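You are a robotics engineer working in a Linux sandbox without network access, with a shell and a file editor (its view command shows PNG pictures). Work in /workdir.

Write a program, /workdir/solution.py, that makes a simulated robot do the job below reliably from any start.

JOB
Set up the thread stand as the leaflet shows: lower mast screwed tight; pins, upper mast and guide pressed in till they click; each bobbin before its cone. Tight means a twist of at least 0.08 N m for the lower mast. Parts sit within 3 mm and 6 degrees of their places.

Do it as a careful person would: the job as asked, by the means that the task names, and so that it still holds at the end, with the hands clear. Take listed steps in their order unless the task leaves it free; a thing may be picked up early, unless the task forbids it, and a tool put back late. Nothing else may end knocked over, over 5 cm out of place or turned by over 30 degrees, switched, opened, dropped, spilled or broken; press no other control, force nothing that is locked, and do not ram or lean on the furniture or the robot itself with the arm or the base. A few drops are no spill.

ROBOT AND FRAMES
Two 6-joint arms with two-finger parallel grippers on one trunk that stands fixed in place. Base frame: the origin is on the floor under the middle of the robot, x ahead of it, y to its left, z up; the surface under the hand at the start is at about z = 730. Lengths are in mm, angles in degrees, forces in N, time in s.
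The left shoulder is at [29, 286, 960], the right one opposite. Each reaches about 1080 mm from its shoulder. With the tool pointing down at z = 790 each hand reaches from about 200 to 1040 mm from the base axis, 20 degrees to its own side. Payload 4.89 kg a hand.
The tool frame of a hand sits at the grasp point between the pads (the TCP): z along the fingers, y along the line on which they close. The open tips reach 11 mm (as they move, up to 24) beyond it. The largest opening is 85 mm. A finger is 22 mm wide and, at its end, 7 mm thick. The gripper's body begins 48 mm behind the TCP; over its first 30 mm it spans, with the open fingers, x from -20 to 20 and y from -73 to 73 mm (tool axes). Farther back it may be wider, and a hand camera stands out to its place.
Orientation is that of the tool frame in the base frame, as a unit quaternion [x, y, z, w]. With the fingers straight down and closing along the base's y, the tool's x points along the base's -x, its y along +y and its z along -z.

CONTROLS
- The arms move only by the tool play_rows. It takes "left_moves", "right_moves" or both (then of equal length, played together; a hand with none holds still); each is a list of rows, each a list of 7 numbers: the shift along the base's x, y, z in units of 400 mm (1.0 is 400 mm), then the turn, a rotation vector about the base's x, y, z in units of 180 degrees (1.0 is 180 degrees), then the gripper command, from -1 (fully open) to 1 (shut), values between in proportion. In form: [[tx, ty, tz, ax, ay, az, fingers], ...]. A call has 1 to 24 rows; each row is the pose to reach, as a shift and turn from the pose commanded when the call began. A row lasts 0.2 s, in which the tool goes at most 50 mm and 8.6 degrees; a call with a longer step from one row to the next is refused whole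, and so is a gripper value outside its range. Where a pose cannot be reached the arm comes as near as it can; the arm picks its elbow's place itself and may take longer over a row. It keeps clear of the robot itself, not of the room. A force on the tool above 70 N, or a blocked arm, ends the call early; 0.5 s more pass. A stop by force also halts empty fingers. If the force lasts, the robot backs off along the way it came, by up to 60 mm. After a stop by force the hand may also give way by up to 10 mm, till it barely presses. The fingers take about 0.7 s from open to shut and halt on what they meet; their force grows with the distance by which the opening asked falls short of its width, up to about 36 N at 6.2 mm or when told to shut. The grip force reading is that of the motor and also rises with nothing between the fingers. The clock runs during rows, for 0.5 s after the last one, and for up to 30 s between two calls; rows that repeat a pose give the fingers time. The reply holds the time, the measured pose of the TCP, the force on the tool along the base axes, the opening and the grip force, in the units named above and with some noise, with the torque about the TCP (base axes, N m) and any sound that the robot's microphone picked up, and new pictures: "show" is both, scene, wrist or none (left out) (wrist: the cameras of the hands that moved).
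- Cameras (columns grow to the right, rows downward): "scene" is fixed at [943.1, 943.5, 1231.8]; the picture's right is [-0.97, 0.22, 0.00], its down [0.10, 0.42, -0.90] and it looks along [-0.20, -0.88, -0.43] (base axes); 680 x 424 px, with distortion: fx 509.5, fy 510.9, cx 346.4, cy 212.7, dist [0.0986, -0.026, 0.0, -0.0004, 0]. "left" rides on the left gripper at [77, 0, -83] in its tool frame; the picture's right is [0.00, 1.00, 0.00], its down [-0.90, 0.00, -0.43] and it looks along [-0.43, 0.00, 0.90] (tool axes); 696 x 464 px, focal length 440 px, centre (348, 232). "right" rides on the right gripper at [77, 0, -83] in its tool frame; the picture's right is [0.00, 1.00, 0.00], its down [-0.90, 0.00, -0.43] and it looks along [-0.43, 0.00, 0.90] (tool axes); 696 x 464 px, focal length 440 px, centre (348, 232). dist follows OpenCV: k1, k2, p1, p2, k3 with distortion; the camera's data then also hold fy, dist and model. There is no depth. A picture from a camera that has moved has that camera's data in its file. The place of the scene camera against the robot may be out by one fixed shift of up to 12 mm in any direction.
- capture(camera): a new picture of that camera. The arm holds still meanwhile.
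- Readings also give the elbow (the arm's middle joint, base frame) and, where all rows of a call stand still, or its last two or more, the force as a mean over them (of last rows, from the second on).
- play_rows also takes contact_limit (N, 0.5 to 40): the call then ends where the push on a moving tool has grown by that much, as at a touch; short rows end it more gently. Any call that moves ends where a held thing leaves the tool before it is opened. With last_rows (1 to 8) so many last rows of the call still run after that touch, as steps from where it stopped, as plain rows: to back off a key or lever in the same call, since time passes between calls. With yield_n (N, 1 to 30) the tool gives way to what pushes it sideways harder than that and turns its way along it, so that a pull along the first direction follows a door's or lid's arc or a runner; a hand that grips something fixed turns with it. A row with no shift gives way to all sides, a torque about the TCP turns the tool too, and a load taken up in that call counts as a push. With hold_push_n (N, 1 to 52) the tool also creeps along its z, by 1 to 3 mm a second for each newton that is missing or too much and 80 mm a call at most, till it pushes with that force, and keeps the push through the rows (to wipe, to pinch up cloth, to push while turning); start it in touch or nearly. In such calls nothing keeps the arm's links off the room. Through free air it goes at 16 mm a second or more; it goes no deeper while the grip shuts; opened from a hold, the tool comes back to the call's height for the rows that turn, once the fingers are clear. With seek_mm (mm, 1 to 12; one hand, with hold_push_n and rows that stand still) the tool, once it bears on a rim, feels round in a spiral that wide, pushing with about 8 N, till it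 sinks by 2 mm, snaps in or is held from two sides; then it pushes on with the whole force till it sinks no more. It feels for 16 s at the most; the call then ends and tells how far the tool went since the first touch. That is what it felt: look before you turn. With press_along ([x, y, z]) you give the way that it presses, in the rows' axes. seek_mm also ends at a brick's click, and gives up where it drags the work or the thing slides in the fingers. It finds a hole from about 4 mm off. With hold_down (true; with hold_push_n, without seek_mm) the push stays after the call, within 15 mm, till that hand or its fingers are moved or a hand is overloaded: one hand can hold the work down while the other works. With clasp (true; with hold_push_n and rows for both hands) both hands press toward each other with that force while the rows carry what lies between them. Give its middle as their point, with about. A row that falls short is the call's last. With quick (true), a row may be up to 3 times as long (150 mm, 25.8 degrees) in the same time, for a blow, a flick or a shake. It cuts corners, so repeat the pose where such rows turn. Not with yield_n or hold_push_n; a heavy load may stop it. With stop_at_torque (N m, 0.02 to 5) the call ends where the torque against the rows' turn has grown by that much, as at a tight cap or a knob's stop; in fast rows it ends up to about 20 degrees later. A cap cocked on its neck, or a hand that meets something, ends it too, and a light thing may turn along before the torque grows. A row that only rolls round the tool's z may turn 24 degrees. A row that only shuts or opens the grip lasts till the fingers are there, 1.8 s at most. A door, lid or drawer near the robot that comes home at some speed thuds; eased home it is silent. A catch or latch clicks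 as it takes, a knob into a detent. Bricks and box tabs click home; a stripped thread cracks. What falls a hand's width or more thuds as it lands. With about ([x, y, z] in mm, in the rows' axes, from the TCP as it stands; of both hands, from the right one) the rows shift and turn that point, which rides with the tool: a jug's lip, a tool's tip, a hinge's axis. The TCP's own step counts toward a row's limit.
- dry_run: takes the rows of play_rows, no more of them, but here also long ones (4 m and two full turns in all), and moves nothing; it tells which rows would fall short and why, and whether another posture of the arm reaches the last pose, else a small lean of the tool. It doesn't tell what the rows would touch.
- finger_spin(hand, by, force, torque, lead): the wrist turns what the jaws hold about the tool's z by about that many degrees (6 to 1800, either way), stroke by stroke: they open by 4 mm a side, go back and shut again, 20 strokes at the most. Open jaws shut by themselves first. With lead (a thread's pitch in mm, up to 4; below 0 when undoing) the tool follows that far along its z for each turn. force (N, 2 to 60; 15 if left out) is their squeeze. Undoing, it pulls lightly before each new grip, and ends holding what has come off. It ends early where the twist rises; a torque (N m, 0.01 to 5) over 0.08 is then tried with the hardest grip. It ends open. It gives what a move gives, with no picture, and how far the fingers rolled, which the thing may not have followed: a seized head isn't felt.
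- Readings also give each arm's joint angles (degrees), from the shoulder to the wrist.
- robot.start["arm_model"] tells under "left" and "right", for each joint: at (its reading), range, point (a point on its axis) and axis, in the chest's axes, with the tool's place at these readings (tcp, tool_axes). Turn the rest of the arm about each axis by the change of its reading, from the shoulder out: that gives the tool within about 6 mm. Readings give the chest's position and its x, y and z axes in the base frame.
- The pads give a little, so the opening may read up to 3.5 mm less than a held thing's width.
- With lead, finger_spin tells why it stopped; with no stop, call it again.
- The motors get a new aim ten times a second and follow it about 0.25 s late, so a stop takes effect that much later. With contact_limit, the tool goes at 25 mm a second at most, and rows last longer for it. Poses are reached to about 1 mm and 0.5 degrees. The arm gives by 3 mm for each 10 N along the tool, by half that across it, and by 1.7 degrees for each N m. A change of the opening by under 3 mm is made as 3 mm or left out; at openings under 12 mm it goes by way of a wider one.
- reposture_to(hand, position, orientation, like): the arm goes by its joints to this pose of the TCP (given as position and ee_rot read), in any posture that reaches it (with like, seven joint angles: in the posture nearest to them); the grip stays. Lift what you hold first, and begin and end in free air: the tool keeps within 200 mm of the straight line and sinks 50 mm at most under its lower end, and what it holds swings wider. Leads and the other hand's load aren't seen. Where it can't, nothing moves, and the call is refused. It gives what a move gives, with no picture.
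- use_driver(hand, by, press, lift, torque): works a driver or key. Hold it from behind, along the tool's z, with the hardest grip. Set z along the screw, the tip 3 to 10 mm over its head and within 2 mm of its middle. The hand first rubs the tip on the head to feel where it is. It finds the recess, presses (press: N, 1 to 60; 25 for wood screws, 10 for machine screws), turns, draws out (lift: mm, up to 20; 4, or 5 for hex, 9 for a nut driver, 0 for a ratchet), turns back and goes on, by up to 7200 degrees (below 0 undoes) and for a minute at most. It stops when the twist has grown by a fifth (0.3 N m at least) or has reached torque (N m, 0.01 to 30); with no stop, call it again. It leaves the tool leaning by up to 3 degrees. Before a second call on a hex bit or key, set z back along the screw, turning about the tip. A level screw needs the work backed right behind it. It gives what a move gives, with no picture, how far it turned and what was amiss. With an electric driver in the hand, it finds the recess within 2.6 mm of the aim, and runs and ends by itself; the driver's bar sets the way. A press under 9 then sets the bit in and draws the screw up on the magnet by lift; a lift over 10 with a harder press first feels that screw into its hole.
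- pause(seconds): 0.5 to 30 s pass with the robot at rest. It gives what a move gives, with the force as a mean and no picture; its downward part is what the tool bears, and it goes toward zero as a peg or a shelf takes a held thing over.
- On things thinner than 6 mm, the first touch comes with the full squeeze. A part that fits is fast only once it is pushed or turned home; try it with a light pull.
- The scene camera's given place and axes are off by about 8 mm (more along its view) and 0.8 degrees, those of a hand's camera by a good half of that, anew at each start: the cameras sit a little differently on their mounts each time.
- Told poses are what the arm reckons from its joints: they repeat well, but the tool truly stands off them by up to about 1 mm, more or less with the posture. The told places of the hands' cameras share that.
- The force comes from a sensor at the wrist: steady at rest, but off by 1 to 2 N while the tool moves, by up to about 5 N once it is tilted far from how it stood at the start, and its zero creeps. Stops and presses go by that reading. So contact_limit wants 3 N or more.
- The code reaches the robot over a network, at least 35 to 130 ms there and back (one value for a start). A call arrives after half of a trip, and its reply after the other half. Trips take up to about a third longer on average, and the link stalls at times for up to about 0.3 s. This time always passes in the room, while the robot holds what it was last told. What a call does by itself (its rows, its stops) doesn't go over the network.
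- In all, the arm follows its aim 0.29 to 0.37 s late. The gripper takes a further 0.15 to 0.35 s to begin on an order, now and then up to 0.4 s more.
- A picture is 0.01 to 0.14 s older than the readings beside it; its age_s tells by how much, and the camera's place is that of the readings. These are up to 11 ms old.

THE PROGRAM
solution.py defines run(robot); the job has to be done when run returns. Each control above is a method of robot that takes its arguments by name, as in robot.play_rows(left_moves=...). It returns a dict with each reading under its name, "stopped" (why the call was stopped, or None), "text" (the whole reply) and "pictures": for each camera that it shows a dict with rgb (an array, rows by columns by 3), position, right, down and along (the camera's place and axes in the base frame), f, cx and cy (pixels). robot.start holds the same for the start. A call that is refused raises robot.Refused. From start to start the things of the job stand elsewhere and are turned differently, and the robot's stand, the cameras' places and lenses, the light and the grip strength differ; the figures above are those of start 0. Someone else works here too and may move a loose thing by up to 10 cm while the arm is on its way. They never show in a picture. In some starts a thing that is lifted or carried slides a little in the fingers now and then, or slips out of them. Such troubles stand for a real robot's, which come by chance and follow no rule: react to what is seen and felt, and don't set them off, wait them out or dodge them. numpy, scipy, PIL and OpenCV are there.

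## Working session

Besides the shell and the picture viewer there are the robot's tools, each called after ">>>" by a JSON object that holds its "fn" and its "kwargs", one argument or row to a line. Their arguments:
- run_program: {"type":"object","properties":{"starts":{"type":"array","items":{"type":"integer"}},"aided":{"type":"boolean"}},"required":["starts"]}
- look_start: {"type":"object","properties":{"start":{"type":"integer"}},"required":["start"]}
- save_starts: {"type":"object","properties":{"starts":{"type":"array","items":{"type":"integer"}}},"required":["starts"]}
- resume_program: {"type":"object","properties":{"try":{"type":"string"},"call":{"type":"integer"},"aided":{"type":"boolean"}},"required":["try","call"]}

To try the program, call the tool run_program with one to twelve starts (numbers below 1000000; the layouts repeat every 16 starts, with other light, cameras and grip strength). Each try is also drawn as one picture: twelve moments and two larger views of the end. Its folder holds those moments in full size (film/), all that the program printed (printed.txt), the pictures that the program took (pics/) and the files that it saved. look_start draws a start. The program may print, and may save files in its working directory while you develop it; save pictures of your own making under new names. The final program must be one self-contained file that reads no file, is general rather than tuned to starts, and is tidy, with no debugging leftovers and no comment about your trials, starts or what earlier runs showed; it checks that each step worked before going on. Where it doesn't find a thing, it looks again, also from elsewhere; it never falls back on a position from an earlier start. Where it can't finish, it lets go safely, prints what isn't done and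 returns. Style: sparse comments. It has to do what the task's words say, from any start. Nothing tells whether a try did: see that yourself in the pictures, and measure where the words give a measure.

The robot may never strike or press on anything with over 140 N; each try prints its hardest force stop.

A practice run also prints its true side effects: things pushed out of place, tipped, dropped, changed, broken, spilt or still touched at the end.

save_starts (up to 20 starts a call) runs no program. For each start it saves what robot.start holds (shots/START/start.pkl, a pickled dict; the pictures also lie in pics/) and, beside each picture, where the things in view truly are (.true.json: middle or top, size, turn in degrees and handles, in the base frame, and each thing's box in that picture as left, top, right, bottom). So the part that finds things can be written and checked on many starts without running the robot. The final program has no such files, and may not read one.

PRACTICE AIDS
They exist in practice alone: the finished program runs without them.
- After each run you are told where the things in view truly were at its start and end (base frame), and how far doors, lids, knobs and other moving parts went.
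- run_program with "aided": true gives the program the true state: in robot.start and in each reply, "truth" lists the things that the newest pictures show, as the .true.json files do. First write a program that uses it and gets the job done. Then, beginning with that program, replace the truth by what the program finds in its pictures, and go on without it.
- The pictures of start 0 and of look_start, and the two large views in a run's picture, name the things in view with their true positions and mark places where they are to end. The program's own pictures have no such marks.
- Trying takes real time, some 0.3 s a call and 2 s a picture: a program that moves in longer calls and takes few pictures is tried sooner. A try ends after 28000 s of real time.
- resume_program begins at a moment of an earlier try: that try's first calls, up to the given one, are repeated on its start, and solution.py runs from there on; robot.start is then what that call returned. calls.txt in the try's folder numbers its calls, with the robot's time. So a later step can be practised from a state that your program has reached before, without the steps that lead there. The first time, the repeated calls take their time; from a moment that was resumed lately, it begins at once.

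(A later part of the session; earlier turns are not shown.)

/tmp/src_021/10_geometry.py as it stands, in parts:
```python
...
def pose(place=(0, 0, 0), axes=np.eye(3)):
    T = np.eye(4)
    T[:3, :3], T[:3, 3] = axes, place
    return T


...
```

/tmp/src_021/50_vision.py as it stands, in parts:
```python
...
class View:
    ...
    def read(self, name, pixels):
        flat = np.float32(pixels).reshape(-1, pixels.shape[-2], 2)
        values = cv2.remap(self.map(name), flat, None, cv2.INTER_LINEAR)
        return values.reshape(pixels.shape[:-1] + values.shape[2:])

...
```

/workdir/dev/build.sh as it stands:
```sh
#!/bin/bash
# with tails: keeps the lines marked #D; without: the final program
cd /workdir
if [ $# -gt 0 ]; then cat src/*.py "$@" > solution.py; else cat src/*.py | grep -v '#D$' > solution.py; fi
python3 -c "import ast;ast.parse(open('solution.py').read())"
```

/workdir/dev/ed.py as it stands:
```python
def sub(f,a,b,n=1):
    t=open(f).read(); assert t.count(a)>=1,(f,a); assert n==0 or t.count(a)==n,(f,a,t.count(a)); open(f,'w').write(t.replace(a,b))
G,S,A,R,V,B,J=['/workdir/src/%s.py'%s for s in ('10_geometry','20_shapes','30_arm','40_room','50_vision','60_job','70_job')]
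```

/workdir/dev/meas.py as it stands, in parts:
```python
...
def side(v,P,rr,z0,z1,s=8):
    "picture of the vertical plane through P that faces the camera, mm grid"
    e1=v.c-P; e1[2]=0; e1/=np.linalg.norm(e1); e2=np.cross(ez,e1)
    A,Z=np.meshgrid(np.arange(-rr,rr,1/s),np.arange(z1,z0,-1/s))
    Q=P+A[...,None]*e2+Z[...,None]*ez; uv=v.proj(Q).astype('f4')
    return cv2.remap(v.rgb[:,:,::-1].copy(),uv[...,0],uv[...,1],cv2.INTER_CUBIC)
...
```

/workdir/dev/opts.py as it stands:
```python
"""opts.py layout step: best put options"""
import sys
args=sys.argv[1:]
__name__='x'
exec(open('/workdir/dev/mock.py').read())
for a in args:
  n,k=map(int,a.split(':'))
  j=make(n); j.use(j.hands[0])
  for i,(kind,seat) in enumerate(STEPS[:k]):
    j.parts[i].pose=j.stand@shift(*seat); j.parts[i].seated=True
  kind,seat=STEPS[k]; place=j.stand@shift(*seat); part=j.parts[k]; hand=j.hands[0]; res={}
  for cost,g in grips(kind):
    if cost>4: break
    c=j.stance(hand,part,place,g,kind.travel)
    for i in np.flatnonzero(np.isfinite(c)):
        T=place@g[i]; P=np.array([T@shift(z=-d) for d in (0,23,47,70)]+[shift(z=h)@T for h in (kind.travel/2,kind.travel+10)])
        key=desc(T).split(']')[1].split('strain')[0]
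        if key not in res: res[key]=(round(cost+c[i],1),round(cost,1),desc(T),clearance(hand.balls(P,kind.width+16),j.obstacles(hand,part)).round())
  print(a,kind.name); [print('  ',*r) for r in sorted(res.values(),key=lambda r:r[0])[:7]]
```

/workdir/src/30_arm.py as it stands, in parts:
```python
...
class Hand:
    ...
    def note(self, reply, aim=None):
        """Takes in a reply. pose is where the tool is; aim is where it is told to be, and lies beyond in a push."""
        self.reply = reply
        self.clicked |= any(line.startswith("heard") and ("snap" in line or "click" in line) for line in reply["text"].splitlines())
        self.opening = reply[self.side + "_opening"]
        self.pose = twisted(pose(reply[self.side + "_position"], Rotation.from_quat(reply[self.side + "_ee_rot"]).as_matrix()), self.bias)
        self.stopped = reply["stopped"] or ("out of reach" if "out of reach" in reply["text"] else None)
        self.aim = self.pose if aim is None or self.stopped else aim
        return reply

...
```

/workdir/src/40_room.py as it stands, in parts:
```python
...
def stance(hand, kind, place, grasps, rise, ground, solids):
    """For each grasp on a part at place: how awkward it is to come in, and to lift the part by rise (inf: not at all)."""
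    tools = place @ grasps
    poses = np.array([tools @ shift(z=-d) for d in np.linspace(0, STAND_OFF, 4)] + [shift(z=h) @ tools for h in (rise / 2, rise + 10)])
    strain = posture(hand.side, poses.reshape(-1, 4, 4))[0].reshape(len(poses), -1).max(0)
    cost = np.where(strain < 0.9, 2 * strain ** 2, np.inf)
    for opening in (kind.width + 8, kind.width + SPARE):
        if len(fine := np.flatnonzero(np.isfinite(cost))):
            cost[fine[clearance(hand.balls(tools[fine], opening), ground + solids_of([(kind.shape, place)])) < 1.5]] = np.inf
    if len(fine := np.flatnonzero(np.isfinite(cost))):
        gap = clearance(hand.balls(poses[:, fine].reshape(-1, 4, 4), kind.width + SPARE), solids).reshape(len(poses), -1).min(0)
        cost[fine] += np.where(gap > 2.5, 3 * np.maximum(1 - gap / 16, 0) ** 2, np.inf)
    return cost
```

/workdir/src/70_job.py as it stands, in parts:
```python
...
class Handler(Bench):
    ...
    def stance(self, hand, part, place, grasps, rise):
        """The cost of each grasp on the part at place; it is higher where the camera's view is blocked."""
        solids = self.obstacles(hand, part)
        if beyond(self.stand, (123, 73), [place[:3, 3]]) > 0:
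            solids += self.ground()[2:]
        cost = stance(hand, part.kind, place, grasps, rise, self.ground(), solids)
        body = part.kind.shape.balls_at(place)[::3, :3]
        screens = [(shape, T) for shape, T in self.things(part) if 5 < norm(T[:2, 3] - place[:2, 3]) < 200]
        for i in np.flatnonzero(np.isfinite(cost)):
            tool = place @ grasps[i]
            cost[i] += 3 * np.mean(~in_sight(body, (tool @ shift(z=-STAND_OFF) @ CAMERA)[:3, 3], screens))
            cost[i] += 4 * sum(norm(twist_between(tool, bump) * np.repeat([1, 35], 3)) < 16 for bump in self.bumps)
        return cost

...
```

```bash
cd /workdir && python3 - <<'E'
exec(open('/workdir/dev/ed.py').read())
sub(R,"np.where(gap > 2.5, 3 * np.maximum(1 - gap / 16, 0) ** 2, np.inf)","np.interp(gap, (2.5, 4, 6, 9, 16), (5, 3, 1.4, 0.6, 0), left=np.inf)")
sub(J,"cost[i] += 3 * np.mean(","cost[i] += 2.5 * np.mean(")
E
python3 dev/opts.py 15:5 4:5 15:13 15:15 4:15 | cut -c1-120
```

```text
15:5 cone holder
   7.0 2.6 [423. 557. 805.] yaw -75 tilt 20 strain 0.00 roll -129 [ 3. 15. 18. 21. 16. 60.]
   7.0 2.6 [421. 557. 805.] yaw -60 tilt 20 strain 0.02 roll -115 [ 3. 15. 17. 21. 17. 60.]
   7.0 2.6 [419. 555. 805.] yaw -45 tilt 20 strain 0.17 roll -101 [ 3.  4.  8. 18. 17. 60.]
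   7.1 2.6 [423. 542. 805.] yaw 75 tilt 20 strain 0.24 roll 43 [ 3. 15. 18. 21. 15. 60.]
   7.2 2.9 [421. 557. 805.] yaw 120 tilt -20 strain 0.02 roll 65 [ 3. 15. 17. 21. 17. 60.]
   7.2 2.9 [419. 555. 805.] yaw 135 tilt -20 strain 0.17 roll 79 [ 3.  4.  8. 18. 17. 60.]
   7.3 2.9 [413. 557. 796.] yaw -30 tilt 50 strain 0.51 roll -115 [ 3. 12. 21. 32.  8. 33.]
4:5 cone holder
   5.1 3.9 [360. 604. 788.] yaw 164 tilt -75 strain 0.61 roll 24 [11. 18. 17. 25. 17. 33.]
   5.3 1.4 [367. 602. 798.] yaw -15 tilt 30 strain 0.78 roll -92 [ 6.  9.  4.  8. 17. 34.]
   5.5 1.6 [367. 602. 798.] yaw 165 tilt -30 strain 0.78 roll 88 [ 6.  9.  4.  8. 17. 34.]
   7.0 2.6 [373. 607. 805.] yaw -75 tilt 20 strain 0.00 roll -139 [ 3. 15. 18. 21. 16. 60.]
   7.0 2.6 [371. 607. 805.] yaw -60 tilt 20 strain 0.06 roll -127 [ 3. 15. 17. 21. 17. 60.]
   7.0 2.9 [363. 607. 796.] yaw -30 tilt 50 strain 0.37 roll -130 [ 3. 12. 21. 35.  8. 33.]
   7.1 2.6 [369. 605. 805.] yaw -45 tilt 20 strain 0.22 roll -113 [ 3.  4.  8. 18. 17. 60.]
15:13 red bobbin
   1.9 0.1 [373. 630. 781.] yaw 165 tilt -0 strain 0.05 roll 110 [ 8. 11. 15. 17.  8. 10.]
   2.1 0.1 [373. 630. 781.] yaw -165 tilt -0 strain 0.05 roll 140 [ 7. 11. 15. 17.  8. 10.]
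   2.1 0.9 [370. 632. 782.] yaw -30 tilt 10 strain 0.17 roll -93 [ 7. 11. 18. 24.  7.  7.]
   2.2 0.9 [369. 630. 782.] yaw -0 tilt 10 strain 0.29 roll -61 [ 7. 20. 28. 39. 10. 18.]
   2.3 1.1 [370. 632. 782.] yaw 150 tilt -10 strain 0.17 roll 87 [ 7. 11. 18. 24.  7.  7.]
   2.4 0.9 [370. 628. 782.] yaw 30 tilt 10 strain 0.34 roll -28 [ 7. 11. 18. 24.  7.  7.]
   2.5 1.9 [365. 632. 783.] yaw -15 tilt 20 strain 0.39 roll -85 [14. 21. 32. 60. 14. 14.]
15:15 teal bobbin
   2.4 0.1 [373. 470. 780.] yaw -165 tilt -0 strain 0.51 roll 161 [ 8. 11. 15. 17.  8. 10.]
   2.5 0.1 [373. 470. 780.] yaw 165 tilt -0 strain 0.44 roll 131 [ 7. 11. 15. 17.  8. 10.]
   3.9 0.1 [373. 470. 780.] yaw 150 tilt -0 strain 0.44 roll 116 [ 4.  6.  9. 12.  4.  6.]
   4.5 0.9 [369. 472. 782.] yaw -30 tilt 10 strain 0.81 roll -73 [ 5.  7.  6. 13.  7.  7.]
   4.7 1.1 [369. 472. 782.] yaw 150 tilt -10 strain 0.81 roll 107 [ 5.  7.  6. 13.  7.  7.]
   6.0 0.1 [373. 470. 780.] yaw 180 tilt -0 strain 0.44 roll 146 [ 4. 15. 20. 22.  6. 16.]
4:15 teal bobbin
   3.6 0.1 [323. 520. 780.] yaw 165 tilt -0 strain 0.80 roll 115 [ 6.  8. 13. 17.  8.  9.]
   3.6 0.1 [323. 520. 780.] yaw -165 tilt -0 strain 0.80 roll 145 [ 6.  8. 13. 17.  8.  9.]
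   4.7 0.1 [323. 520. 780.] yaw 150 tilt -0 strain 0.80 roll 100 [ 4.  6.  9. 12.  4.  6.]
   4.8 0.1 [323. 520. 780.] yaw -150 tilt -0 strain 0.80 roll 160 [ 4.  6.  9. 12.  4.  6.]
   6.9 0.1 [323. 520. 780.] yaw 180 tilt -0 strain 0.80 roll 130 [ 4.  8. 13. 22.  6.  9.]
```

```bash
cd /workdir && df -h . | tail -1; du -sh runs; free -g | head -2; dev/build.sh dev/rec.py
```

```text
/dev/vda        252G  3.6G   78G   5% /
1.9G	runs
               total        used        free      shared  buff/cache   available
Mem:               3           0           3           0           0           3
```

>>> {"fn": "run_program", "kwargs": {
  "starts": [68,66,77,64,65,67,69,70,72,73,74,76]
}}

```text
start 68: the simulator could not run this start; take another

start 66: the program ran to its end; ended at 978 s after 359 calls; force stops 0; side effects: none; picture: runs/026_start66/film.png
truly, at the start (base frame, mm): stand base middle [425.0, 550.0, 754.0], turned -90.0 degrees; cone holder middle [375.0, 739.0, 759.0], turned -35.0 degrees; red thread cone middle [295.0, 570.0, 786.0], turned 152.0 degrees; spool cap middle [508.0, 352.0, 749.0], turned 105.0 degrees; red wound bobbin middle [551.0, 428.0, 745.0], turned -41.0 degrees; cone holder middle [331.0, 876.0, 759.0], turned -34.0 degrees; cream thread cone middle [444.0, 896.0, 786.0], turned -135.0 degrees; spool cap middle [662.0, 268.0, 740.0], turned 4.0 degrees; cream wound bobbin middle [555.0, 500.0, 745.0], turned -90.0 degrees; cone holder middle [296.0, 676.0, 759.0], turned 94.0 degrees; teal thread cone middle [490.0, 756.0, 786.0], turned 8.0 degrees; spool cap middle [273.0, 371.0, 745.0], turned -75.0 degrees; teal wound bobbin middle [471.0, 699.0, 745.0], turned -149.0 degrees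; spool pin middle [565.0, 855.0, 802.0], turned -90.0 degrees; spool pin middle [565.0, 800.0, 802.0], turned -90.0 degrees; spool pin middle [565.0, 745.0, 802.0], turned -90.0 degrees
truly, at the end (base frame, mm): stand base middle [425.0, 550.0, 754.0], turned -90.0 degrees; cone holder middle [425.0, 630.0, 775.0], turned -51.0 degrees; red thread cone middle [425.0, 629.0, 806.0], turned 137.0 degrees; spool cap middle [425.0, 629.0, 864.0], turned 149.0 degrees; red wound bobbin middle [373.0, 629.0, 761.0], turned -146.0 degrees; cone holder middle [425.0, 470.0, 775.0], turned 116.0 degrees; cream thread cone middle [425.0, 550.0, 806.0], turned -105.0 degrees; spool cap middle [425.0, 549.0, 864.0], turned 49.0 degrees; cream wound bobbin middle [373.0, 549.0, 761.0], turned 165.0 degrees; cone holder middle [425.0, 550.0, 775.0], turned 79.0 degrees; teal thread cone middle [426.0, 471.0, 806.0], turned -22.0 degrees; spool cap middle [425.0, 470.0, 864.0], turned -58.0 degrees; teal wound bobbin middle [373.0, 469.0, 761.0], turned 106.0 degrees; lower mast middle [479.0, 549.0, 805.0], turned -61.0 degrees; upper mast middle [479.0, 549.0, 893.0], turned -47.0 degrees; thread guide middle [452.0, 550.0, 948.0], turned -92.0 degrees
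 [v63 c230] close 0.84 [0.2 0.1 0.1] 0.0 grip 16.3/16.8 29N
 [v64 c235] [v65 c237] hand 0.82 0.82 [-0.2 -0.2  0. ] -0.2   stand 0.98 [ 0.2 -0.2 -0.1]  lean 0.87 [-0.6  1.1  0. ]  sunk 8.1 [0.7 0. ]  left -0.1 [0.5, -0.1, -0.8] [v66 c244] seat 0.84 [ 0.3 -0.5  0.1]  OK t 686
plan cap left cost 0.6 tilt 0 tip 6.0 [v67 c246] close 0.90 [0.2 0.6 0.1] 0.0 grip 16.6/16.8 29N
 [v68 c251] [v69 c253] hand 0.71 0.71 [-0.4 -0.3  0.1] -0.2   stand 0.98 [-0.5  0.1 -0.1]  lean 0.90 [-0.7  1.2 -0. ]  sunk 7.7 [-0.2 -0.2]  left 1.0 [0.3, 0.2, -0.5] [v70 c260] seat 0.82 [-0.2 -0.1 -0. ]  OK t 722
plan cap left cost 5.0 tilt -50 tip 12.6 [v71 c262] close 0.82 [-0.1 -0.3 -0.2] 2.5 grip 16.6/16.8 28N
 [v72 c267] [v73 c269] hand 0.69 0.69 [-0.2 -0.1  0.1] 0.2   stand 0.99 [0.9 0.2 0.1]  lean 0.86 [ 0.1  0.3 -0. ]  sunk 8.0 [-0.   0.1]  left 0.4 [-0.9, -0.6, -2.3] [v74 c275] seat 0.81 [-0.9 -0.1  0. ]  OK t 761
plan red bobbin left cost 1.9 tilt 0 tip 2.5 [v75 c277] close 0.93 [ 0.1  0.2 -0. ] 0.0 grip 19.8/19.5 29N
 [v76 c282] [v77 c285] hand 0.90 0.90 [-0.2 -0.2 -0.2] -0.1   stand 0.96 [-0.5  0.   0. ]  sunk 8.0 [-0.4 -0. ]  left -0.3 [0.2, 0.0, -0.5] [v78 c291] seat 0.85 [ 0.6 -0.4  0. ]  OK t 803
plan cream bobbin left cost 2.3 tilt 0 tip 2.5 [v79 c294] close 0.88 [ 0.1  0.3 -0. ] 0.0 grip 20.5/19.5 29N
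 [v80 c299] [v81 c302] hand 0.93 0.93 [ 0.  -0.2 -0.2] -0.0   stand 0.91 [-0.1 -1.   0. ]  sunk 7.7 [0.3 0.2]  left 0.9 [0.6, 0.1, -0.3] [v82 c308] seat 0.87 [-0.4 -0.5  0. ]  OK t 851
plan teal bobbin left cost 2.4 tilt 0 tip 2.5 [v83 c311] close 0.92 [-0.2  0.2 -0. ] 0.0 grip 19.8/19.5 28N
 [v84 c316] [v85 c319] hand 0.88 0.88 [ 0.  -0.2 -0.2] -0.1   stand 0.91 [ 0.2  1.1 -0. ]  sunk 8.5 [ 0.5 -0.1]  left 0.4 [0.3, 0.0, -0.3] [v86 c325] seat 0.87 [ 0.6 -0.2  0. ]  OK t 899
plan upper mast left cost 0.1 tilt 0 tip 80.0 [v87 c328] close 0.88 [-0.  -0.1 -0. ] 0.3 grip 9.9/10.0 29N
 [v88 c333] [v89 c335] hand 0.85 0.85 [ 0.1 -0.3 -0. ] 0.0   stand 0.98 [-0.6 -0.2 -0.1]  sunk 7.9 [0.1 0.2]  left 11.1 [0.0, -0.4, -1.0]  push left -5.1 True [-0.7, -3.0, 20.3] [v90 c342] seat 0.83 [-0.7 -0.   0. ]  OK t 938
plan guide left cost 0.4 tilt 0 tip 5.0 [v91 c345] close 0.79 [-0.1  0.3 -0.1] 0.0 grip 15.7/16.4 29N
 [v92 c350] [v93 c352] hand 0.55 0.55 [ 0.2 -0.3 -0.1] -0.1   stand 0.95 [-0.1  0.4 -0. ]  lean 0.76 [ 0.6 -0.   0. ]  sunk 7.5 [-0.1  0.1]  left 4.5 [0.3, -0.2, -0.8]  push left -2.9 True [-0.9, -0.8, 0.8] [v94 c358] seat 0.73 [-0.1  1.  -0. ]  OK t 973
real 1990 s, cpu 184 s

start 77: the simulator could not run this start; take another

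start 64: the program ran to its end; ended at 886 s after 343 calls; force stops 0; side effects: none; picture: runs/026_start64/film.png
truly, at the start (base frame, mm): stand base middle [725.0, 124.0, 754.0], turned -135.0 degrees; cone holder middle [840.0, 263.0, 759.0], turned -131.0 degrees; red thread cone middle [515.0, -262.0, 786.0], turned -139.0 degrees; spool cap middle [471.0, 97.0, 740.0], turned -7.0 degrees; red wound bobbin middle [866.0, 81.0, 745.0], turned -135.0 degrees; cone holder middle [996.0, 401.0, 759.0], turned 120.0 degrees; cream thread cone middle [857.0, 386.0, 786.0], turned -113.0 degrees; spool cap middle [634.0, 230.0, 749.0], turned -163.0 degrees; cream wound bobbin middle [762.0, -32.0, 745.0], turned -150.0 degrees; cone holder middle [561.0, 136.0, 759.0], turned -40.0 degrees; teal thread cone middle [899.0, 227.0, 786.0], turned 45.0 degrees; spool cap middle [721.0, 288.0, 749.0], turned -56.0 degrees; teal wound bobbin middle [750.0, -78.0, 745.0], turned -18.0 degrees; spool pin middle [1040.0, 240.0, 802.0], turned -135.0 degrees; spool pin middle [1001.0, 201.0, 802.0], turned -135.0 degrees; spool pin middle [962.0, 162.0, 802.0], turned -135.0 degrees
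truly, at the end (base frame, mm): stand base middle [725.0, 124.0, 754.0], turned -135.0 degrees; cone holder middle [725.0, 123.0, 775.0], turned -116.0 degrees; red thread cone middle [782.0, 180.0, 806.0], turned -95.0 degrees; spool cap middle [670.0, 67.0, 864.0], turned -7.0 degrees; red wound bobbin middle [745.0, 217.0, 761.0], turned -106.0 degrees; cone holder middle [782.0, 180.0, 775.0], turned 105.0 degrees; cream thread cone middle [726.0, 123.0, 806.0], turned -68.0 degrees; spool cap middle [725.0, 123.0, 864.0], turned -177.0 degrees; cream wound bobbin middle [688.0, 161.0, 761.0], turned -75.0 degrees; cone holder middle [669.0, 67.0, 775.0], turned 49.0 degrees; teal thread cone middle [670.0, 68.0, 806.0], turned 15.0 degrees; spool cap middle [782.0, 180.0, 864.0], turned -70.0 degrees; teal wound bobbin middle [632.0, 104.0, 761.0], turned -32.0 degrees; lower mast middle [763.0, 85.0, 805.0], turned -120.0 degrees; upper mast middle [763.0, 85.0, 893.0], turned -103.0 degrees; thread guide middle [743.0, 104.0, 948.0], turned -134.0 degrees
74 [-0.2  0.1  0.3] -0.2   stand 0.88 [-0.3 -0.5 -0.2]  lean 0.86 [ 1.7  0.3 -0. ]  sunk 8.1 [-0.  -0.5]  left -0.1 [0.5, 0.6, 1.2] [v58 c220] seat 0.89 [-0.2 -0.1 -0. ]  OK t 604
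plan cap left cost 0.6 tilt 0 tip 6.0 [v59 c222] close 0.86 [0.1 0.4 0.3] 0.0 grip 16.8/16.8 35N
 [v60 c227] [v61 c229] hand 0.81 0.81 [-0.1  0.1  0.4] -0.2   stand 0.88 [ 0.2  0.2 -0.1]  lean 0.86 [ 1.2 -1.3 -0. ]  sunk 7.7 [ 0.2 -0.3]  left 0.4 [-0.3, 0.4, 1.1] [v62 c236] seat 0.86 [ 1.4 -0.  -0.1]  OK t 637
plan cap left cost 0.6 tilt 0 tip 6.0 [v63 c238] close 0.83 [-0.4  0.9  0.6] 0.0 grip 16.4/16.8 35N
 [v64 c243] [v65 c245] hand 0.76 0.76 [0.  0.1 0.5] -0.3   stand 0.91 [ 0.1  0.1 -0. ]  lean 0.87 [0.7 0.3 0. ]  sunk 8.4 [ 0.2 -0.5]  left 0.5 [0.3, 0.1, 0.9] [v66 c251] seat 0.81 [-0.8  1.   0. ]  OK t 671
plan red bobbin left cost 2.0 tilt 20 tip 6.5 [v67 c254] close 0.93 [-0.2  0.5 -0.1] 0.0 grip 20.4/19.5 35N
 [v68 c259] [v69 c261] hand 0.87 0.87 [0.1 0.1 0. ] -0.3   stand 0.84 [-0.  -0.2  0. ]  sunk 8.1 [-0.5  0.3]  left 0.7 [0.3, 0.4, 1.4] [v70 c267] seat 0.89 [0.  0.1 0. ]  OK t 708
plan cream bobbin left cost 2.0 tilt 20 tip 6.5 [v71 c269] close 0.81 [-0.3  1.  -0.1] 0.0 grip 20.4/19.5 35N
 [v72 c274] [v73 c277] hand 0.87 0.87 [ 0.1  0.  -0.1] -0.2   stand 0.68 [0.6 0.7 0. ]  sunk 1.1 [-0.6 -0.2]  sunk 1.6 [-0.5  0.2]  sunk 0.7 [-0.2 -0.8]  sunk -0.0 [ 1.6 -0. ]  sunk 7.6 [-1.2  0.2]  left 0.4 [0.0, 0.1, 1.9] [v74 c291] seat 0.84 [ 0.8 -0.4  0.1]  OK t 765
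plan teal bobbin left cost 2.0 tilt 20 tip 6.5 [v75 c293] close 0.84 [-0.6  0.7 -0.1] 0.0 grip 20.0/19.5 35N
 [v76 c298] [v77 c300] hand 0.82 0.82 [ 0.1 -0.  -0. ] -0.2   stand 0.87 [-0.6 -0.4  0.1]  sunk 1.5 [0.2 0.3]  sunk 7.3 [-0.6  0.8]  left -0.1 [0.3, -0.7, 0.8] [v78 c308] seat 0.86 [ 0.3 -0.3  0.1]  OK t 804
plan upper mast left cost 0.1 tilt 0 tip 80.0 [v79 c310] close 0.86 [ 0.   0.4 -0. ] 0.2 grip 10.0/10.0 35N
 [v80 c315] [v81 c317] hand 0.85 0.85 [0.1 0.1 0.1] -0.0   stand 0.85 [ 0.2 -0.  -0.2]  sunk 7.5 [-0.2  0.1]  left 11.5 [-0.4, -0.2, -0.3]  push left -2.4 True [-3.3, 0.9, 20.0] [v82 c324] seat 0.82 [ 0.6 -0.5  0. ]  OK t 839
plan guide left cost 0.4 tilt 0 tip 5.0 [v83 c327] close 0.78 [-0.3  0.6 -0.6] 0.1 grip 15.6/16.4 35N
 [v84 c332] [v85 c335] hand 0.74 0.74 [ 0.1 -0.1  0.5] -0.2   stand 0.83 [-0.4 -0.2 -0.1]  lean 0.80 [-1.2 -0.1  0. ]  sunk 8.5 [ 0.4 -0.3]  left 3.5 [0.2, -0.4, 0.4]  push left -1.6 True [-0.8, 0.4, 28.1] [v86 c342] seat 0.80 [ 0.7 -0.  -0.1]  OK t 880
real 1941 s, cpu 139 s

start 65: the simulator could not run this start; take another

start 67: the simulator could not run this start; take another

start 69: the program ran to its end; ended at 1037 s after 441 calls; force stops 0; side effects: none; picture: runs/026_start69/film.png
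truly, at the start (base frame, mm): stand base middle [760.0, 88.0, 754.0], turned -135.0 degrees; cone holder middle [876.0, 224.0, 759.0], turned 65.0 degrees; red thread cone middle [567.0, 89.0, 786.0], turned -135.0 degrees; spool cap middle [650.0, -128.0, 749.0], turned -62.0 degrees; red wound bobbin middle [902.0, 46.0, 745.0], turned -135.0 degrees; cone holder middle [919.0, 382.0, 759.0], turned -134.0 degrees; cream thread cone middle [1048.0, 335.0, 786.0], turned -140.0 degrees; spool cap middle [707.0, 244.0, 746.0], turned -32.0 degrees; cream wound bobbin middle [769.0, -84.0, 745.0], turned 161.0 degrees; cone holder middle [814.0, 358.0, 756.0], turned 10.0 degrees; teal thread cone middle [955.0, 198.0, 786.0], turned -135.0 degrees; spool cap middle [722.0, -122.0, 749.0], turned 166.0 degrees; teal wound bobbin middle [859.0, 3.0, 745.0], turned -135.0 degrees; spool pin middle [1075.0, 205.0, 802.0], turned -135.0 degrees; spool pin middle [1036.0, 166.0, 802.0], turned -135.0 degrees; spool pin middle [997.0, 127.0, 802.0], turned -135.0 degrees
truly, at the end (base frame, mm): stand base middle [760.0, 88.0, 754.0], turned -135.0 degrees; cone holder middle [818.0, 144.0, 775.0], turned 68.0 degrees; red thread cone middle [818.0, 144.0, 806.0], turned -120.0 degrees; spool cap middle [817.0, 144.0, 864.0], turned -32.0 degrees; red wound bobbin middle [781.0, 181.0, 761.0], turned 151.0 degrees; cone holder middle [761.0, 88.0, 775.0], turned -103.0 degrees; cream thread cone middle [761.0, 87.0, 806.0], turned 175.0 degrees; spool cap middle [760.0, 88.0, 864.0], turned -49.0 degrees; cream wound bobbin middle [724.0, 125.0, 761.0], turned 148.0 degrees; cone holder middle [703.0, 31.0, 775.0], turned 82.0 degrees; teal thread cone middle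 [704.0, 32.0, 806.0], turned -135.0 degrees; spool cap middle [703.0, 31.0, 864.0], turned -178.0 degrees; teal wound bobbin middle [667.0, 68.0, 761.0], turned -150.0 degrees; lower mast middle [798.0, 49.0, 805.0], turned -120.0 degrees; upper mast middle [798.0, 49.0, 893.0], turned -102.0 degrees; thread guide middle [778.0, 68.0, 948.0], turned -132.0 degrees
0.3 -0. ]  lean 0.93 [0.3 0.5 0. ]  sunk 8.4 [-0.   0.1]  left 0.2 [-0.3, -0.7, 1.1] [v60 c315] seat 0.88 [-0.6 -0.3  0.1]  OK t 756
plan cap left cost 0.6 tilt 0 tip 6.0 [v61 c317] close 0.88 [-0.6  0.1 -0.1] 1.3 grip 16.8/16.8 40N
 [v62 c322] [v63 c324] hand 0.77 0.77 [-0.2  0.1 -0.3] 0.0   stand 0.98 [ 0.1 -0.   0. ]  lean 0.88 [-0.2  0.9 -0. ]  sunk 7.4 [-0.3 -0.4]  left 0.1 [-0.5, -0.1, 1.3] [v64 c330] seat 0.86 [-0.4 -1.7 -0. ]  OK t 787
plan cap left cost 0.7 tilt 0 tip 6.0 [v65 c332] close 0.83 [ 0.2  0.3 -0.4] 0.0 grip 16.8/16.8 40N
 [v66 c337] [v67 c339] hand 0.72 0.72 [-0.4  0.1  0.1] -0.2   stand 0.99 [0.  0.1 0. ]  lean 0.91 [-1.1 -0.5  0. ]  sunk 8.6 [-0.2 -0.2]  left -0.1 [-0.4, -0.3, 1.7] [v68 c346] seat 0.84 [-0.1 -0.4  0. ]  OK t 818
plan red bobbin left cost 2.2 tilt 20 tip 6.5 [v69 c349] close 0.94 [-0.5  0.1  0.1] 0.0 grip 19.5/19.5 40N
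 [v70 c354] [v71 c357] hand 0.89 0.89 [ 0.   0.1 -0.2] -0.3   stand 0.88 [-0.1  0.1  0. ]  sunk 1.7 [-0.1  0.2]  sunk 7.2 [-0.3  1.1]  left 0.2 [0.1, -0.8, 3.0] [v72 c365] seat 0.94 [-0.4 -0.7  0.1]  OK t 860
plan cream bobbin left cost 2.0 tilt 20 tip 6.5 [v73 c367] close 0.87 [-0.4  0.7  0.1] 0.0 grip 19.9/19.5 40N
 [v74 c372] [v75 c374] hand 0.89 0.89 [-0.2 -0.  -0.3] -0.2   stand 0.80 [0.  0.3 0.2]  sunk 1.3 [0.4 0.2]  sunk 7.8 [-0.   0.4]  left 0.6 [-0.2, -1.1, 2.8] [v76 c382] seat 0.90 [-0.2 -0.2  0.1]  OK t 898
plan teal bobbin left cost 2.1 tilt 10 tip 4.5 [v77 c384] close 0.90 [-0.4  0.3  0. ] 0.0 grip 20.3/19.5 40N
 [v78 c389] [v79 c391] hand 0.86 0.86 [-0.1  0.1 -0.3] -0.1   stand 0.99 [-0.  -0.2  0.1]  sunk 8.5 [-0.1  0.2]  left -0.1 [-0.5, -1.2, 2.1] [v80 c397] seat 0.94 [-0.5 -0.4  0.1]  OK t 934
plan upper mast left cost 0.4 tilt 10 tip 80.2 [v81 c399] close 0.89 [ 0.1  0.3 -0. ] 0.0 grip 10.1/10.0 40N
 [v82 c404] [v83 c406] hand 0.81 0.81 [-0.2  0.  -0.2] -0.0   stand 0.99 [-0.   0.5 -0. ]  sunk 7.8 [-0.1 -0.2]  left 11.2 [0.0, -0.3, 0.6]  push left -0.6 True [-1.0, -0.2, 21.7] [v84 c413] seat 0.81 [-0.4 -0.3  0. ]  OK t 968
plan guide left cost 0.7 tilt 10 tip 5.1 [v85 c416] close 0.77 [-0.5  0.6 -0.4] 0.0 grip 16.0/16.4 40N
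 [v86 c421] [v87 c424] hand 0.63 0.63 [ 0.4  0.3 -0.4] 0.3   stand 0.99 [-0.3 -0.2 -0. ]  lean 0.78 [-0.4  0.8 -0. ]  sunk 8.0 [-0.1  0.2]  left 4.0 [-0.4, -0.8, 1.2]  push left -5.6 False [-0.7, -0.8, 19.9]  PRESS 28 True [-2.8, 1.4, 27.5] -12.3 [v88 c436] seat 0.55 [ 0.5 -1.5 -0.2] [v89 c438] [v90 c440] seat 0.59 [ 0.4 -0.8 -0.3]  OK t 1030
real 2354 s, cpu 135 s

start 70: the simulator could not run this start; take another

start 72: the program ran to its end; ended at 971 s after 404 calls; force stops 0; side effects: none; picture: runs/026_start72/film.png
truly, at the start (base frame, mm): stand base middle [725.0, 53.0, 754.0], turned -135.0 degrees; cone holder middle [836.0, 199.0, 759.0], turned -135.0 degrees; red thread cone middle [682.0, -204.0, 786.0], turned -43.0 degrees; spool cap middle [498.0, -258.0, 749.0], turned 134.0 degrees; red wound bobbin middle [753.0, -138.0, 745.0], turned -179.0 degrees; cone holder middle [973.0, 225.0, 759.0], turned 108.0 degrees; cream thread cone middle [1040.0, 277.0, 786.0], turned -9.0 degrees; spool cap middle [680.0, 162.0, 749.0], turned 24.0 degrees; cream wound bobbin middle [731.0, -93.0, 745.0], turned -64.0 degrees; cone holder middle [770.0, 315.0, 756.0], turned 156.0 degrees; teal thread cone middle [908.0, 133.0, 786.0], turned 60.0 degrees; spool cap middle [437.0, -168.0, 749.0], turned -169.0 degrees; teal wound bobbin middle [824.0, -32.0, 745.0], turned -135.0 degrees; spool pin middle [1039.0, 169.0, 802.0], turned -135.0 degrees; spool pin middle [1001.0, 131.0, 802.0], turned -135.0 degrees; spool pin middle [962.0, 92.0, 802.0], turned -135.0 degrees
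truly, at the end (base frame, mm): stand base middle [726.0, 52.0, 754.0], turned -135.0 degrees; cone holder middle [726.0, 52.0, 775.0], turned -74.0 degrees; red thread cone middle [781.0, 110.0, 806.0], turned -43.0 degrees; spool cap middle [726.0, 52.0, 864.0], turned 165.0 degrees; red wound bobbin middle [745.0, 145.0, 761.0], turned 166.0 degrees; cone holder middle [670.0, -5.0, 775.0], turned 93.0 degrees; cream thread cone middle [726.0, 51.0, 806.0], turned -38.0 degrees; spool cap middle [781.0, 108.0, 864.0], turned 25.0 degrees; cream wound bobbin middle [689.0, 89.0, 761.0], turned -65.0 degrees; cone holder middle [782.0, 109.0, 775.0], turned 155.0 degrees; teal thread cone middle [670.0, -5.0, 806.0], turned 60.0 degrees; spool cap middle [670.0, -5.0, 864.0], turned -154.0 degrees; teal wound bobbin middle [633.0, 32.0, 761.0], turned -148.0 degrees; lower mast middle [764.0, 14.0, 805.0], turned -120.0 degrees; upper mast middle [764.0, 14.0, 893.0], turned -104.0 degrees; thread guide middle [745.0, 33.0, 948.0], turned -134.0 degrees
0.80 [-0.1 -0.3 -1.3] 0.2 grip 16.8/16.8 37N
 [v64 c282] [v65 c284] hand 0.69 0.69 [0.  0.6 0.3] -0.2   stand 1.00 [ 0.2 -0.2 -0. ]  lean 0.83 [-1.  -0.3 -0. ]  sunk 7.4 [-0.1 -1.1]  left 0.2 [0.8, -0.8, 1.8] [v66 c290] seat 0.83 [ 2.4 -0.3 -0.1]  OK t 714
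plan cap left cost 0.6 tilt 0 tip 6.0 [v67 c292] close 0.81 [ 0.5  0.1 -0. ] 0.0 grip 16.8/16.8 37N
 [v68 c297] [v69 c299] hand 0.70 0.70 [-0.1  0.5  0.1] -0.2   stand 0.99 [-0.  0. -0.]  lean 0.94 [ 0.1 -0.   0. ]  sunk 8.0 [-0.1  0.3]  left -0.1 [-0.3, -1.3, 1.6] [v70 c305] seat 0.85 [-0.4 -0.5  0. ]  OK t 750
plan cap left cost 0.6 tilt 0 tip 6.0 [v71 c307] close 0.84 [ 0.5  0.3 -0.1] 0.0 grip 16.8/16.8 37N
 [v72 c312] [v73 c314] hand 0.72 0.72 [-0.1  0.5  0.2] -0.2   stand 0.99 [ 0.4  0.1 -0.1]  lean 0.78 [ 1.7 -0.8 -0. ]  sunk 8.2 [ 0.2 -0.2]  left -0.2 [0.6, -1.6, 1.9] [v74 c321] seat 0.88 [ 0.2 -0.5 -0. ]  OK t 781
plan red bobbin left cost 2.0 tilt 20 tip 6.5 [v75 c323] close 0.91 [-0.3  0.8 -0. ] 0.0 grip 20.5/19.5 36N
 [v76 c328] [v77 c331] hand 0.79 0.79 [0.3 0.4 0.1] -0.3   stand 0.96 [-0.1 -0.1  0.1]  sunk 0.1 [ 0.3 -0.8]  sunk 8.1 [-0.9  0.5]  left 0.7 [-0.4, -0.8, 1.0] [v78 c339] seat 0.82 [ 0.1 -0.3  0.1]  OK t 820
plan cream bobbin left cost 2.1 tilt 0 tip 2.5 [v79 c342] close 0.84 [ 0.2 -0.6  0.2] 0.0 grip 20.5/19.5 36N
 [v80 c347] [v81 c349] hand 0.90 0.90 [ 0.2  0.3 -0. ] 0.0   stand 0.99 [ 0. -0. -0.]  sunk 7.4 [-0.  -0.7]  left 0.7 [0.5, -1.3, 1.3] [v82 c355] seat 0.74 [ 0.5 -0.3 -0. ]  OK t 859
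plan teal bobbin left cost 2.1 tilt 10 tip 4.5 [v83 c358] close 0.83 [-0.2  0.3  0.3] 0.0 grip 20.5/19.5 37N
 [v84 c363] [v85 c365] hand 0.84 0.84 [-0.2  0.4 -0.2] -0.3   stand 0.95 [-0.3  0.4  0.2]  sunk 7.6 [-0.1 -0.1]  left 0.2 [0.4, -1.6, 1.5] [v86 c371] seat 0.87 [ 0.4 -0.1  0.1]  OK t 896
plan upper mast left cost 0.4 tilt 10 tip 80.2 [v87 c373] close 0.85 [ 0.4  0.6 -0. ] 0.2 grip 9.9/10.0 36N
 [v88 c378] [v89 c380] hand 0.75 0.75 [0.  0.4 0.3] -0.1   stand 0.99 [-0.3 -0.1 -0. ]  sunk 8.0 [ 0.  -0.2]  left 11.0 [0.2, -1.0, 0.1]  push left -2.3 True [-3.0, 1.0, 20.7] [v90 c387] seat 0.73 [-0.4 -0.9 -0. ]  OK t 930
plan guide left cost 0.7 tilt 10 tip 5.1 [v91 c390] close 0.72 [-0.4  0.2 -0.3] 0.1 grip 15.5/16.4 36N
 [v92 c395] [v93 c397] hand 0.66 0.66 [ 0.4  0.5 -0.3] 0.4   stand 0.99 [ 0.2 -0.2  0. ]  lean 0.71 [-0.3  0.9 -0. ]  sunk 8.6 [-0.2 -0.2]  left 3.4 [0.3, -0.7, 0.3]  push left -0.9 True [-2.6, 0.3, 2.0] [v94 c403] seat 0.77 [-0.6 -0.9  0.2]  OK t 966
real 2211 s, cpu 159 s

start 73: the simulator could not run this start; take another

start 74: the program ran to its end; ended at 927 s after 361 calls; force stops 0; side effects: none; picture: runs/026_start74/film.png
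truly, at the start (base frame, mm): stand base middle [725.0, 124.0, 754.0], turned -135.0 degrees; cone holder middle [836.0, 270.0, 759.0], turned -135.0 degrees; red thread cone middle [702.0, -276.0, 777.0], turned -26.0 degrees; spool cap middle [569.0, 181.0, 746.0], turned 120.0 degrees; red wound bobbin middle [750.0, -21.0, 745.0], turned 180.0 degrees; cone holder middle [887.0, 396.0, 759.0], turned 91.0 degrees; cream thread cone middle [975.0, 286.0, 786.0], turned 97.0 degrees; spool cap middle [535.0, 146.0, 746.0], turned -158.0 degrees; cream wound bobbin middle [766.0, -59.0, 745.0], turned 131.0 degrees; cone holder middle [777.0, 387.0, 757.0], turned 75.0 degrees; teal thread cone middle [928.0, 208.0, 786.0], turned -10.0 degrees; spool cap middle [446.0, -121.0, 749.0], turned 7.0 degrees; teal wound bobbin middle [824.0, 39.0, 745.0], turned -135.0 degrees; spool pin middle [1040.0, 240.0, 802.0], turned -135.0 degrees; spool pin middle [1001.0, 201.0, 802.0], turned -135.0 degrees; spool pin middle [962.0, 162.0, 802.0], turned -135.0 degrees
truly, at the end (base frame, mm): stand base middle [725.0, 123.0, 754.0], turned -135.0 degrees; cone holder middle [725.0, 123.0, 775.0], turned -75.0 degrees; red thread cone middle [781.0, 181.0, 806.0], turned 17.0 degrees; spool cap middle [725.0, 122.0, 864.0], turned 124.0 degrees; red wound bobbin middle [745.0, 216.0, 761.0], turned 15.0 degrees; cone holder middle [782.0, 180.0, 775.0], turned 77.0 degrees; cream thread cone middle [724.0, 123.0, 806.0], turned 128.0 degrees; spool cap middle [669.0, 68.0, 864.0], turned -176.0 degrees; cream wound bobbin middle [689.0, 160.0, 761.0], turned 117.0 degrees; cone holder middle [669.0, 67.0, 775.0], turned 136.0 degrees; teal thread cone middle [669.0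, 67.0, 806.0], turned -5.0 degrees; spool cap middle [782.0, 181.0, 864.0], turned 42.0 degrees; teal wound bobbin middle [632.0, 103.0, 761.0], turned -149.0 degrees; lower mast middle [764.0, 85.0, 805.0], turned -120.0 degrees; upper mast middle [764.0, 85.0, 893.0], turned -105.0 degrees; thread guide middle [744.0, 104.0, 948.0], turned -135.0 degrees
61 c231] [v62 c234] hand 0.76 0.76 [-0.6  0.  -0.3] -0.2   stand 0.91 [-0.2 -0.3 -0.1]  lean 0.91 [ 0.1  0.1 -0. ]  sunk 7.9 [ 0.3 -0.4]  left 0.0 [0.3, -0.3, -0.1] [v63 c240] seat 0.82 [-0.7 -0.   0. ]  OK t 634
plan cap left cost 0.9 tilt 10 tip 6.1 [v64 c243] close 0.87 [-0.7  0.6  0.2] 1.3 grip 16.7/16.8 33N
 [v65 c248] [v66 c250] hand 0.89 0.89 [-0.3 -0.1 -0.2] -0.1   stand 0.97 [ 0.6  0.  -0.1]  lean 0.78 [-0.7 -0.7 -0. ]  sunk 7.6 [-0.6 -0.4]  left 0.1 [-0.4, 0.3, 0.5] [v67 c256] seat 0.85 [ 1.8  0.2 -0.1]  OK t 670
plan cap left cost 0.6 tilt 0 tip 6.0 [v68 c259] close 0.80 [-0.2 -0.6  0.6] 1.2 grip 16.7/16.8 32N
 [v69 c264] [v70 c266] hand 0.80 0.80 [-0.6 -0.1 -0.3] -0.2   stand 0.91 [-0.2 -0.1 -0. ]  lean 0.90 [-1.7  0.1 -0. ]  sunk 8.2 [0.1 0.2]  left -0.3 [-0.3, -0.3, 0.7] [v71 c273] seat 0.84 [-1.5 -1.9 -0. ]  OK t 705
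plan red bobbin left cost 1.9 tilt 0 tip 2.5 [v72 c275] close 0.93 [-0.2 -0.3  0.1] 0.0 grip 20.5/19.5 32N
 [v73 c280] [v74 c283] hand 0.87 0.87 [-0.1 -0.1  0.1] -0.1   stand 0.96 [0.  0.3 0. ]  sunk 0.9 [0.5 0.4]  sunk 9.1 [-0.2 -0.4]  left 0.4 [-0.1, -0.1, 0.5] [v75 c291] seat 0.59 [ 0.3 -0.7  0. ]  OK t 750
plan cream bobbin left cost 2.0 tilt 20 tip 6.5 [v76 c294] close 0.88 [-0.2 -0.2  0.2] 0.0 grip 19.8/19.5 33N
 [v77 c299] [v78 c301] hand 0.83 0.83 [-0.5 -0.1 -0.5] -0.2   stand 0.70 [ 0.4 -0.1  0. ]  sunk 7.9 [-0.6  0.2]  left 0.0 [0.9, -0.1, 0.3] [v79 c307] seat 0.80 [ 0.1 -0.3  0. ]  OK t 793
plan teal bobbin left cost 2.0 tilt 10 tip 4.5 [v80 c309] close 0.93 [-0.1 -0.2  0.1] 0.0 grip 20.5/19.5 32N
 [v81 c314] [v82 c316] hand 0.80 0.80 [-0.3 -0.1 -0.5] -0.1   stand 0.91 [-0.3 -0.2  0.1]  sunk 7.8 [0.4 0.3]  left 0.2 [0.2, -0.1, 0.7] [v83 c322] seat 0.93 [-0.1 -0.3  0.1]  OK t 834
plan upper mast left cost 0.1 tilt 0 tip 80.0 [v84 c324] close 0.87 [-0.2 -0.1 -0. ] 0.2 grip 9.9/10.0 33N
 [v85 c329] [v86 c331] hand 0.84 0.84 [-0.3 -0.1 -0.3] 0.0   stand 0.93 [ 0.1  0.4 -0.1]  sunk 1.8 [0.1 0.1]  sunk 2.4 [-0.  -0.3]  sunk 6.9 [-0.4  0.1]  left 12.1 [-0.3, 0.3, -0.6]  push left -1.0 True [-1.1, -0.9, 21.4] [v87 c342] seat 0.83 [ 0.7 -0.3  0. ]  OK t 877
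plan guide left cost 0.4 tilt 0 tip 5.0 [v88 c346] close 0.69 [-0.3  0.6 -0.2] 0.1 grip 15.6/16.4 33N
 [v89 c351] [v90 c354] hand 0.59 0.59 [ 0.1 -0.  -0.3] -0.0   stand 0.85 [-0.3 -0.2 -0.1]  lean 0.82 [-0.4 -0.5  0. ]  sunk 7.5 [0.1 0.1]  left 4.5 [0.2, 0.1, -0.8]  push left -0.7 True [-3.4, 1.8, 2.7] [v91 c360] seat 0.79 [ 0.5  0.7 -0.1]  OK t 922
real 1891 s, cpu 136 s

start 76: the simulator could not run this start; take another
```

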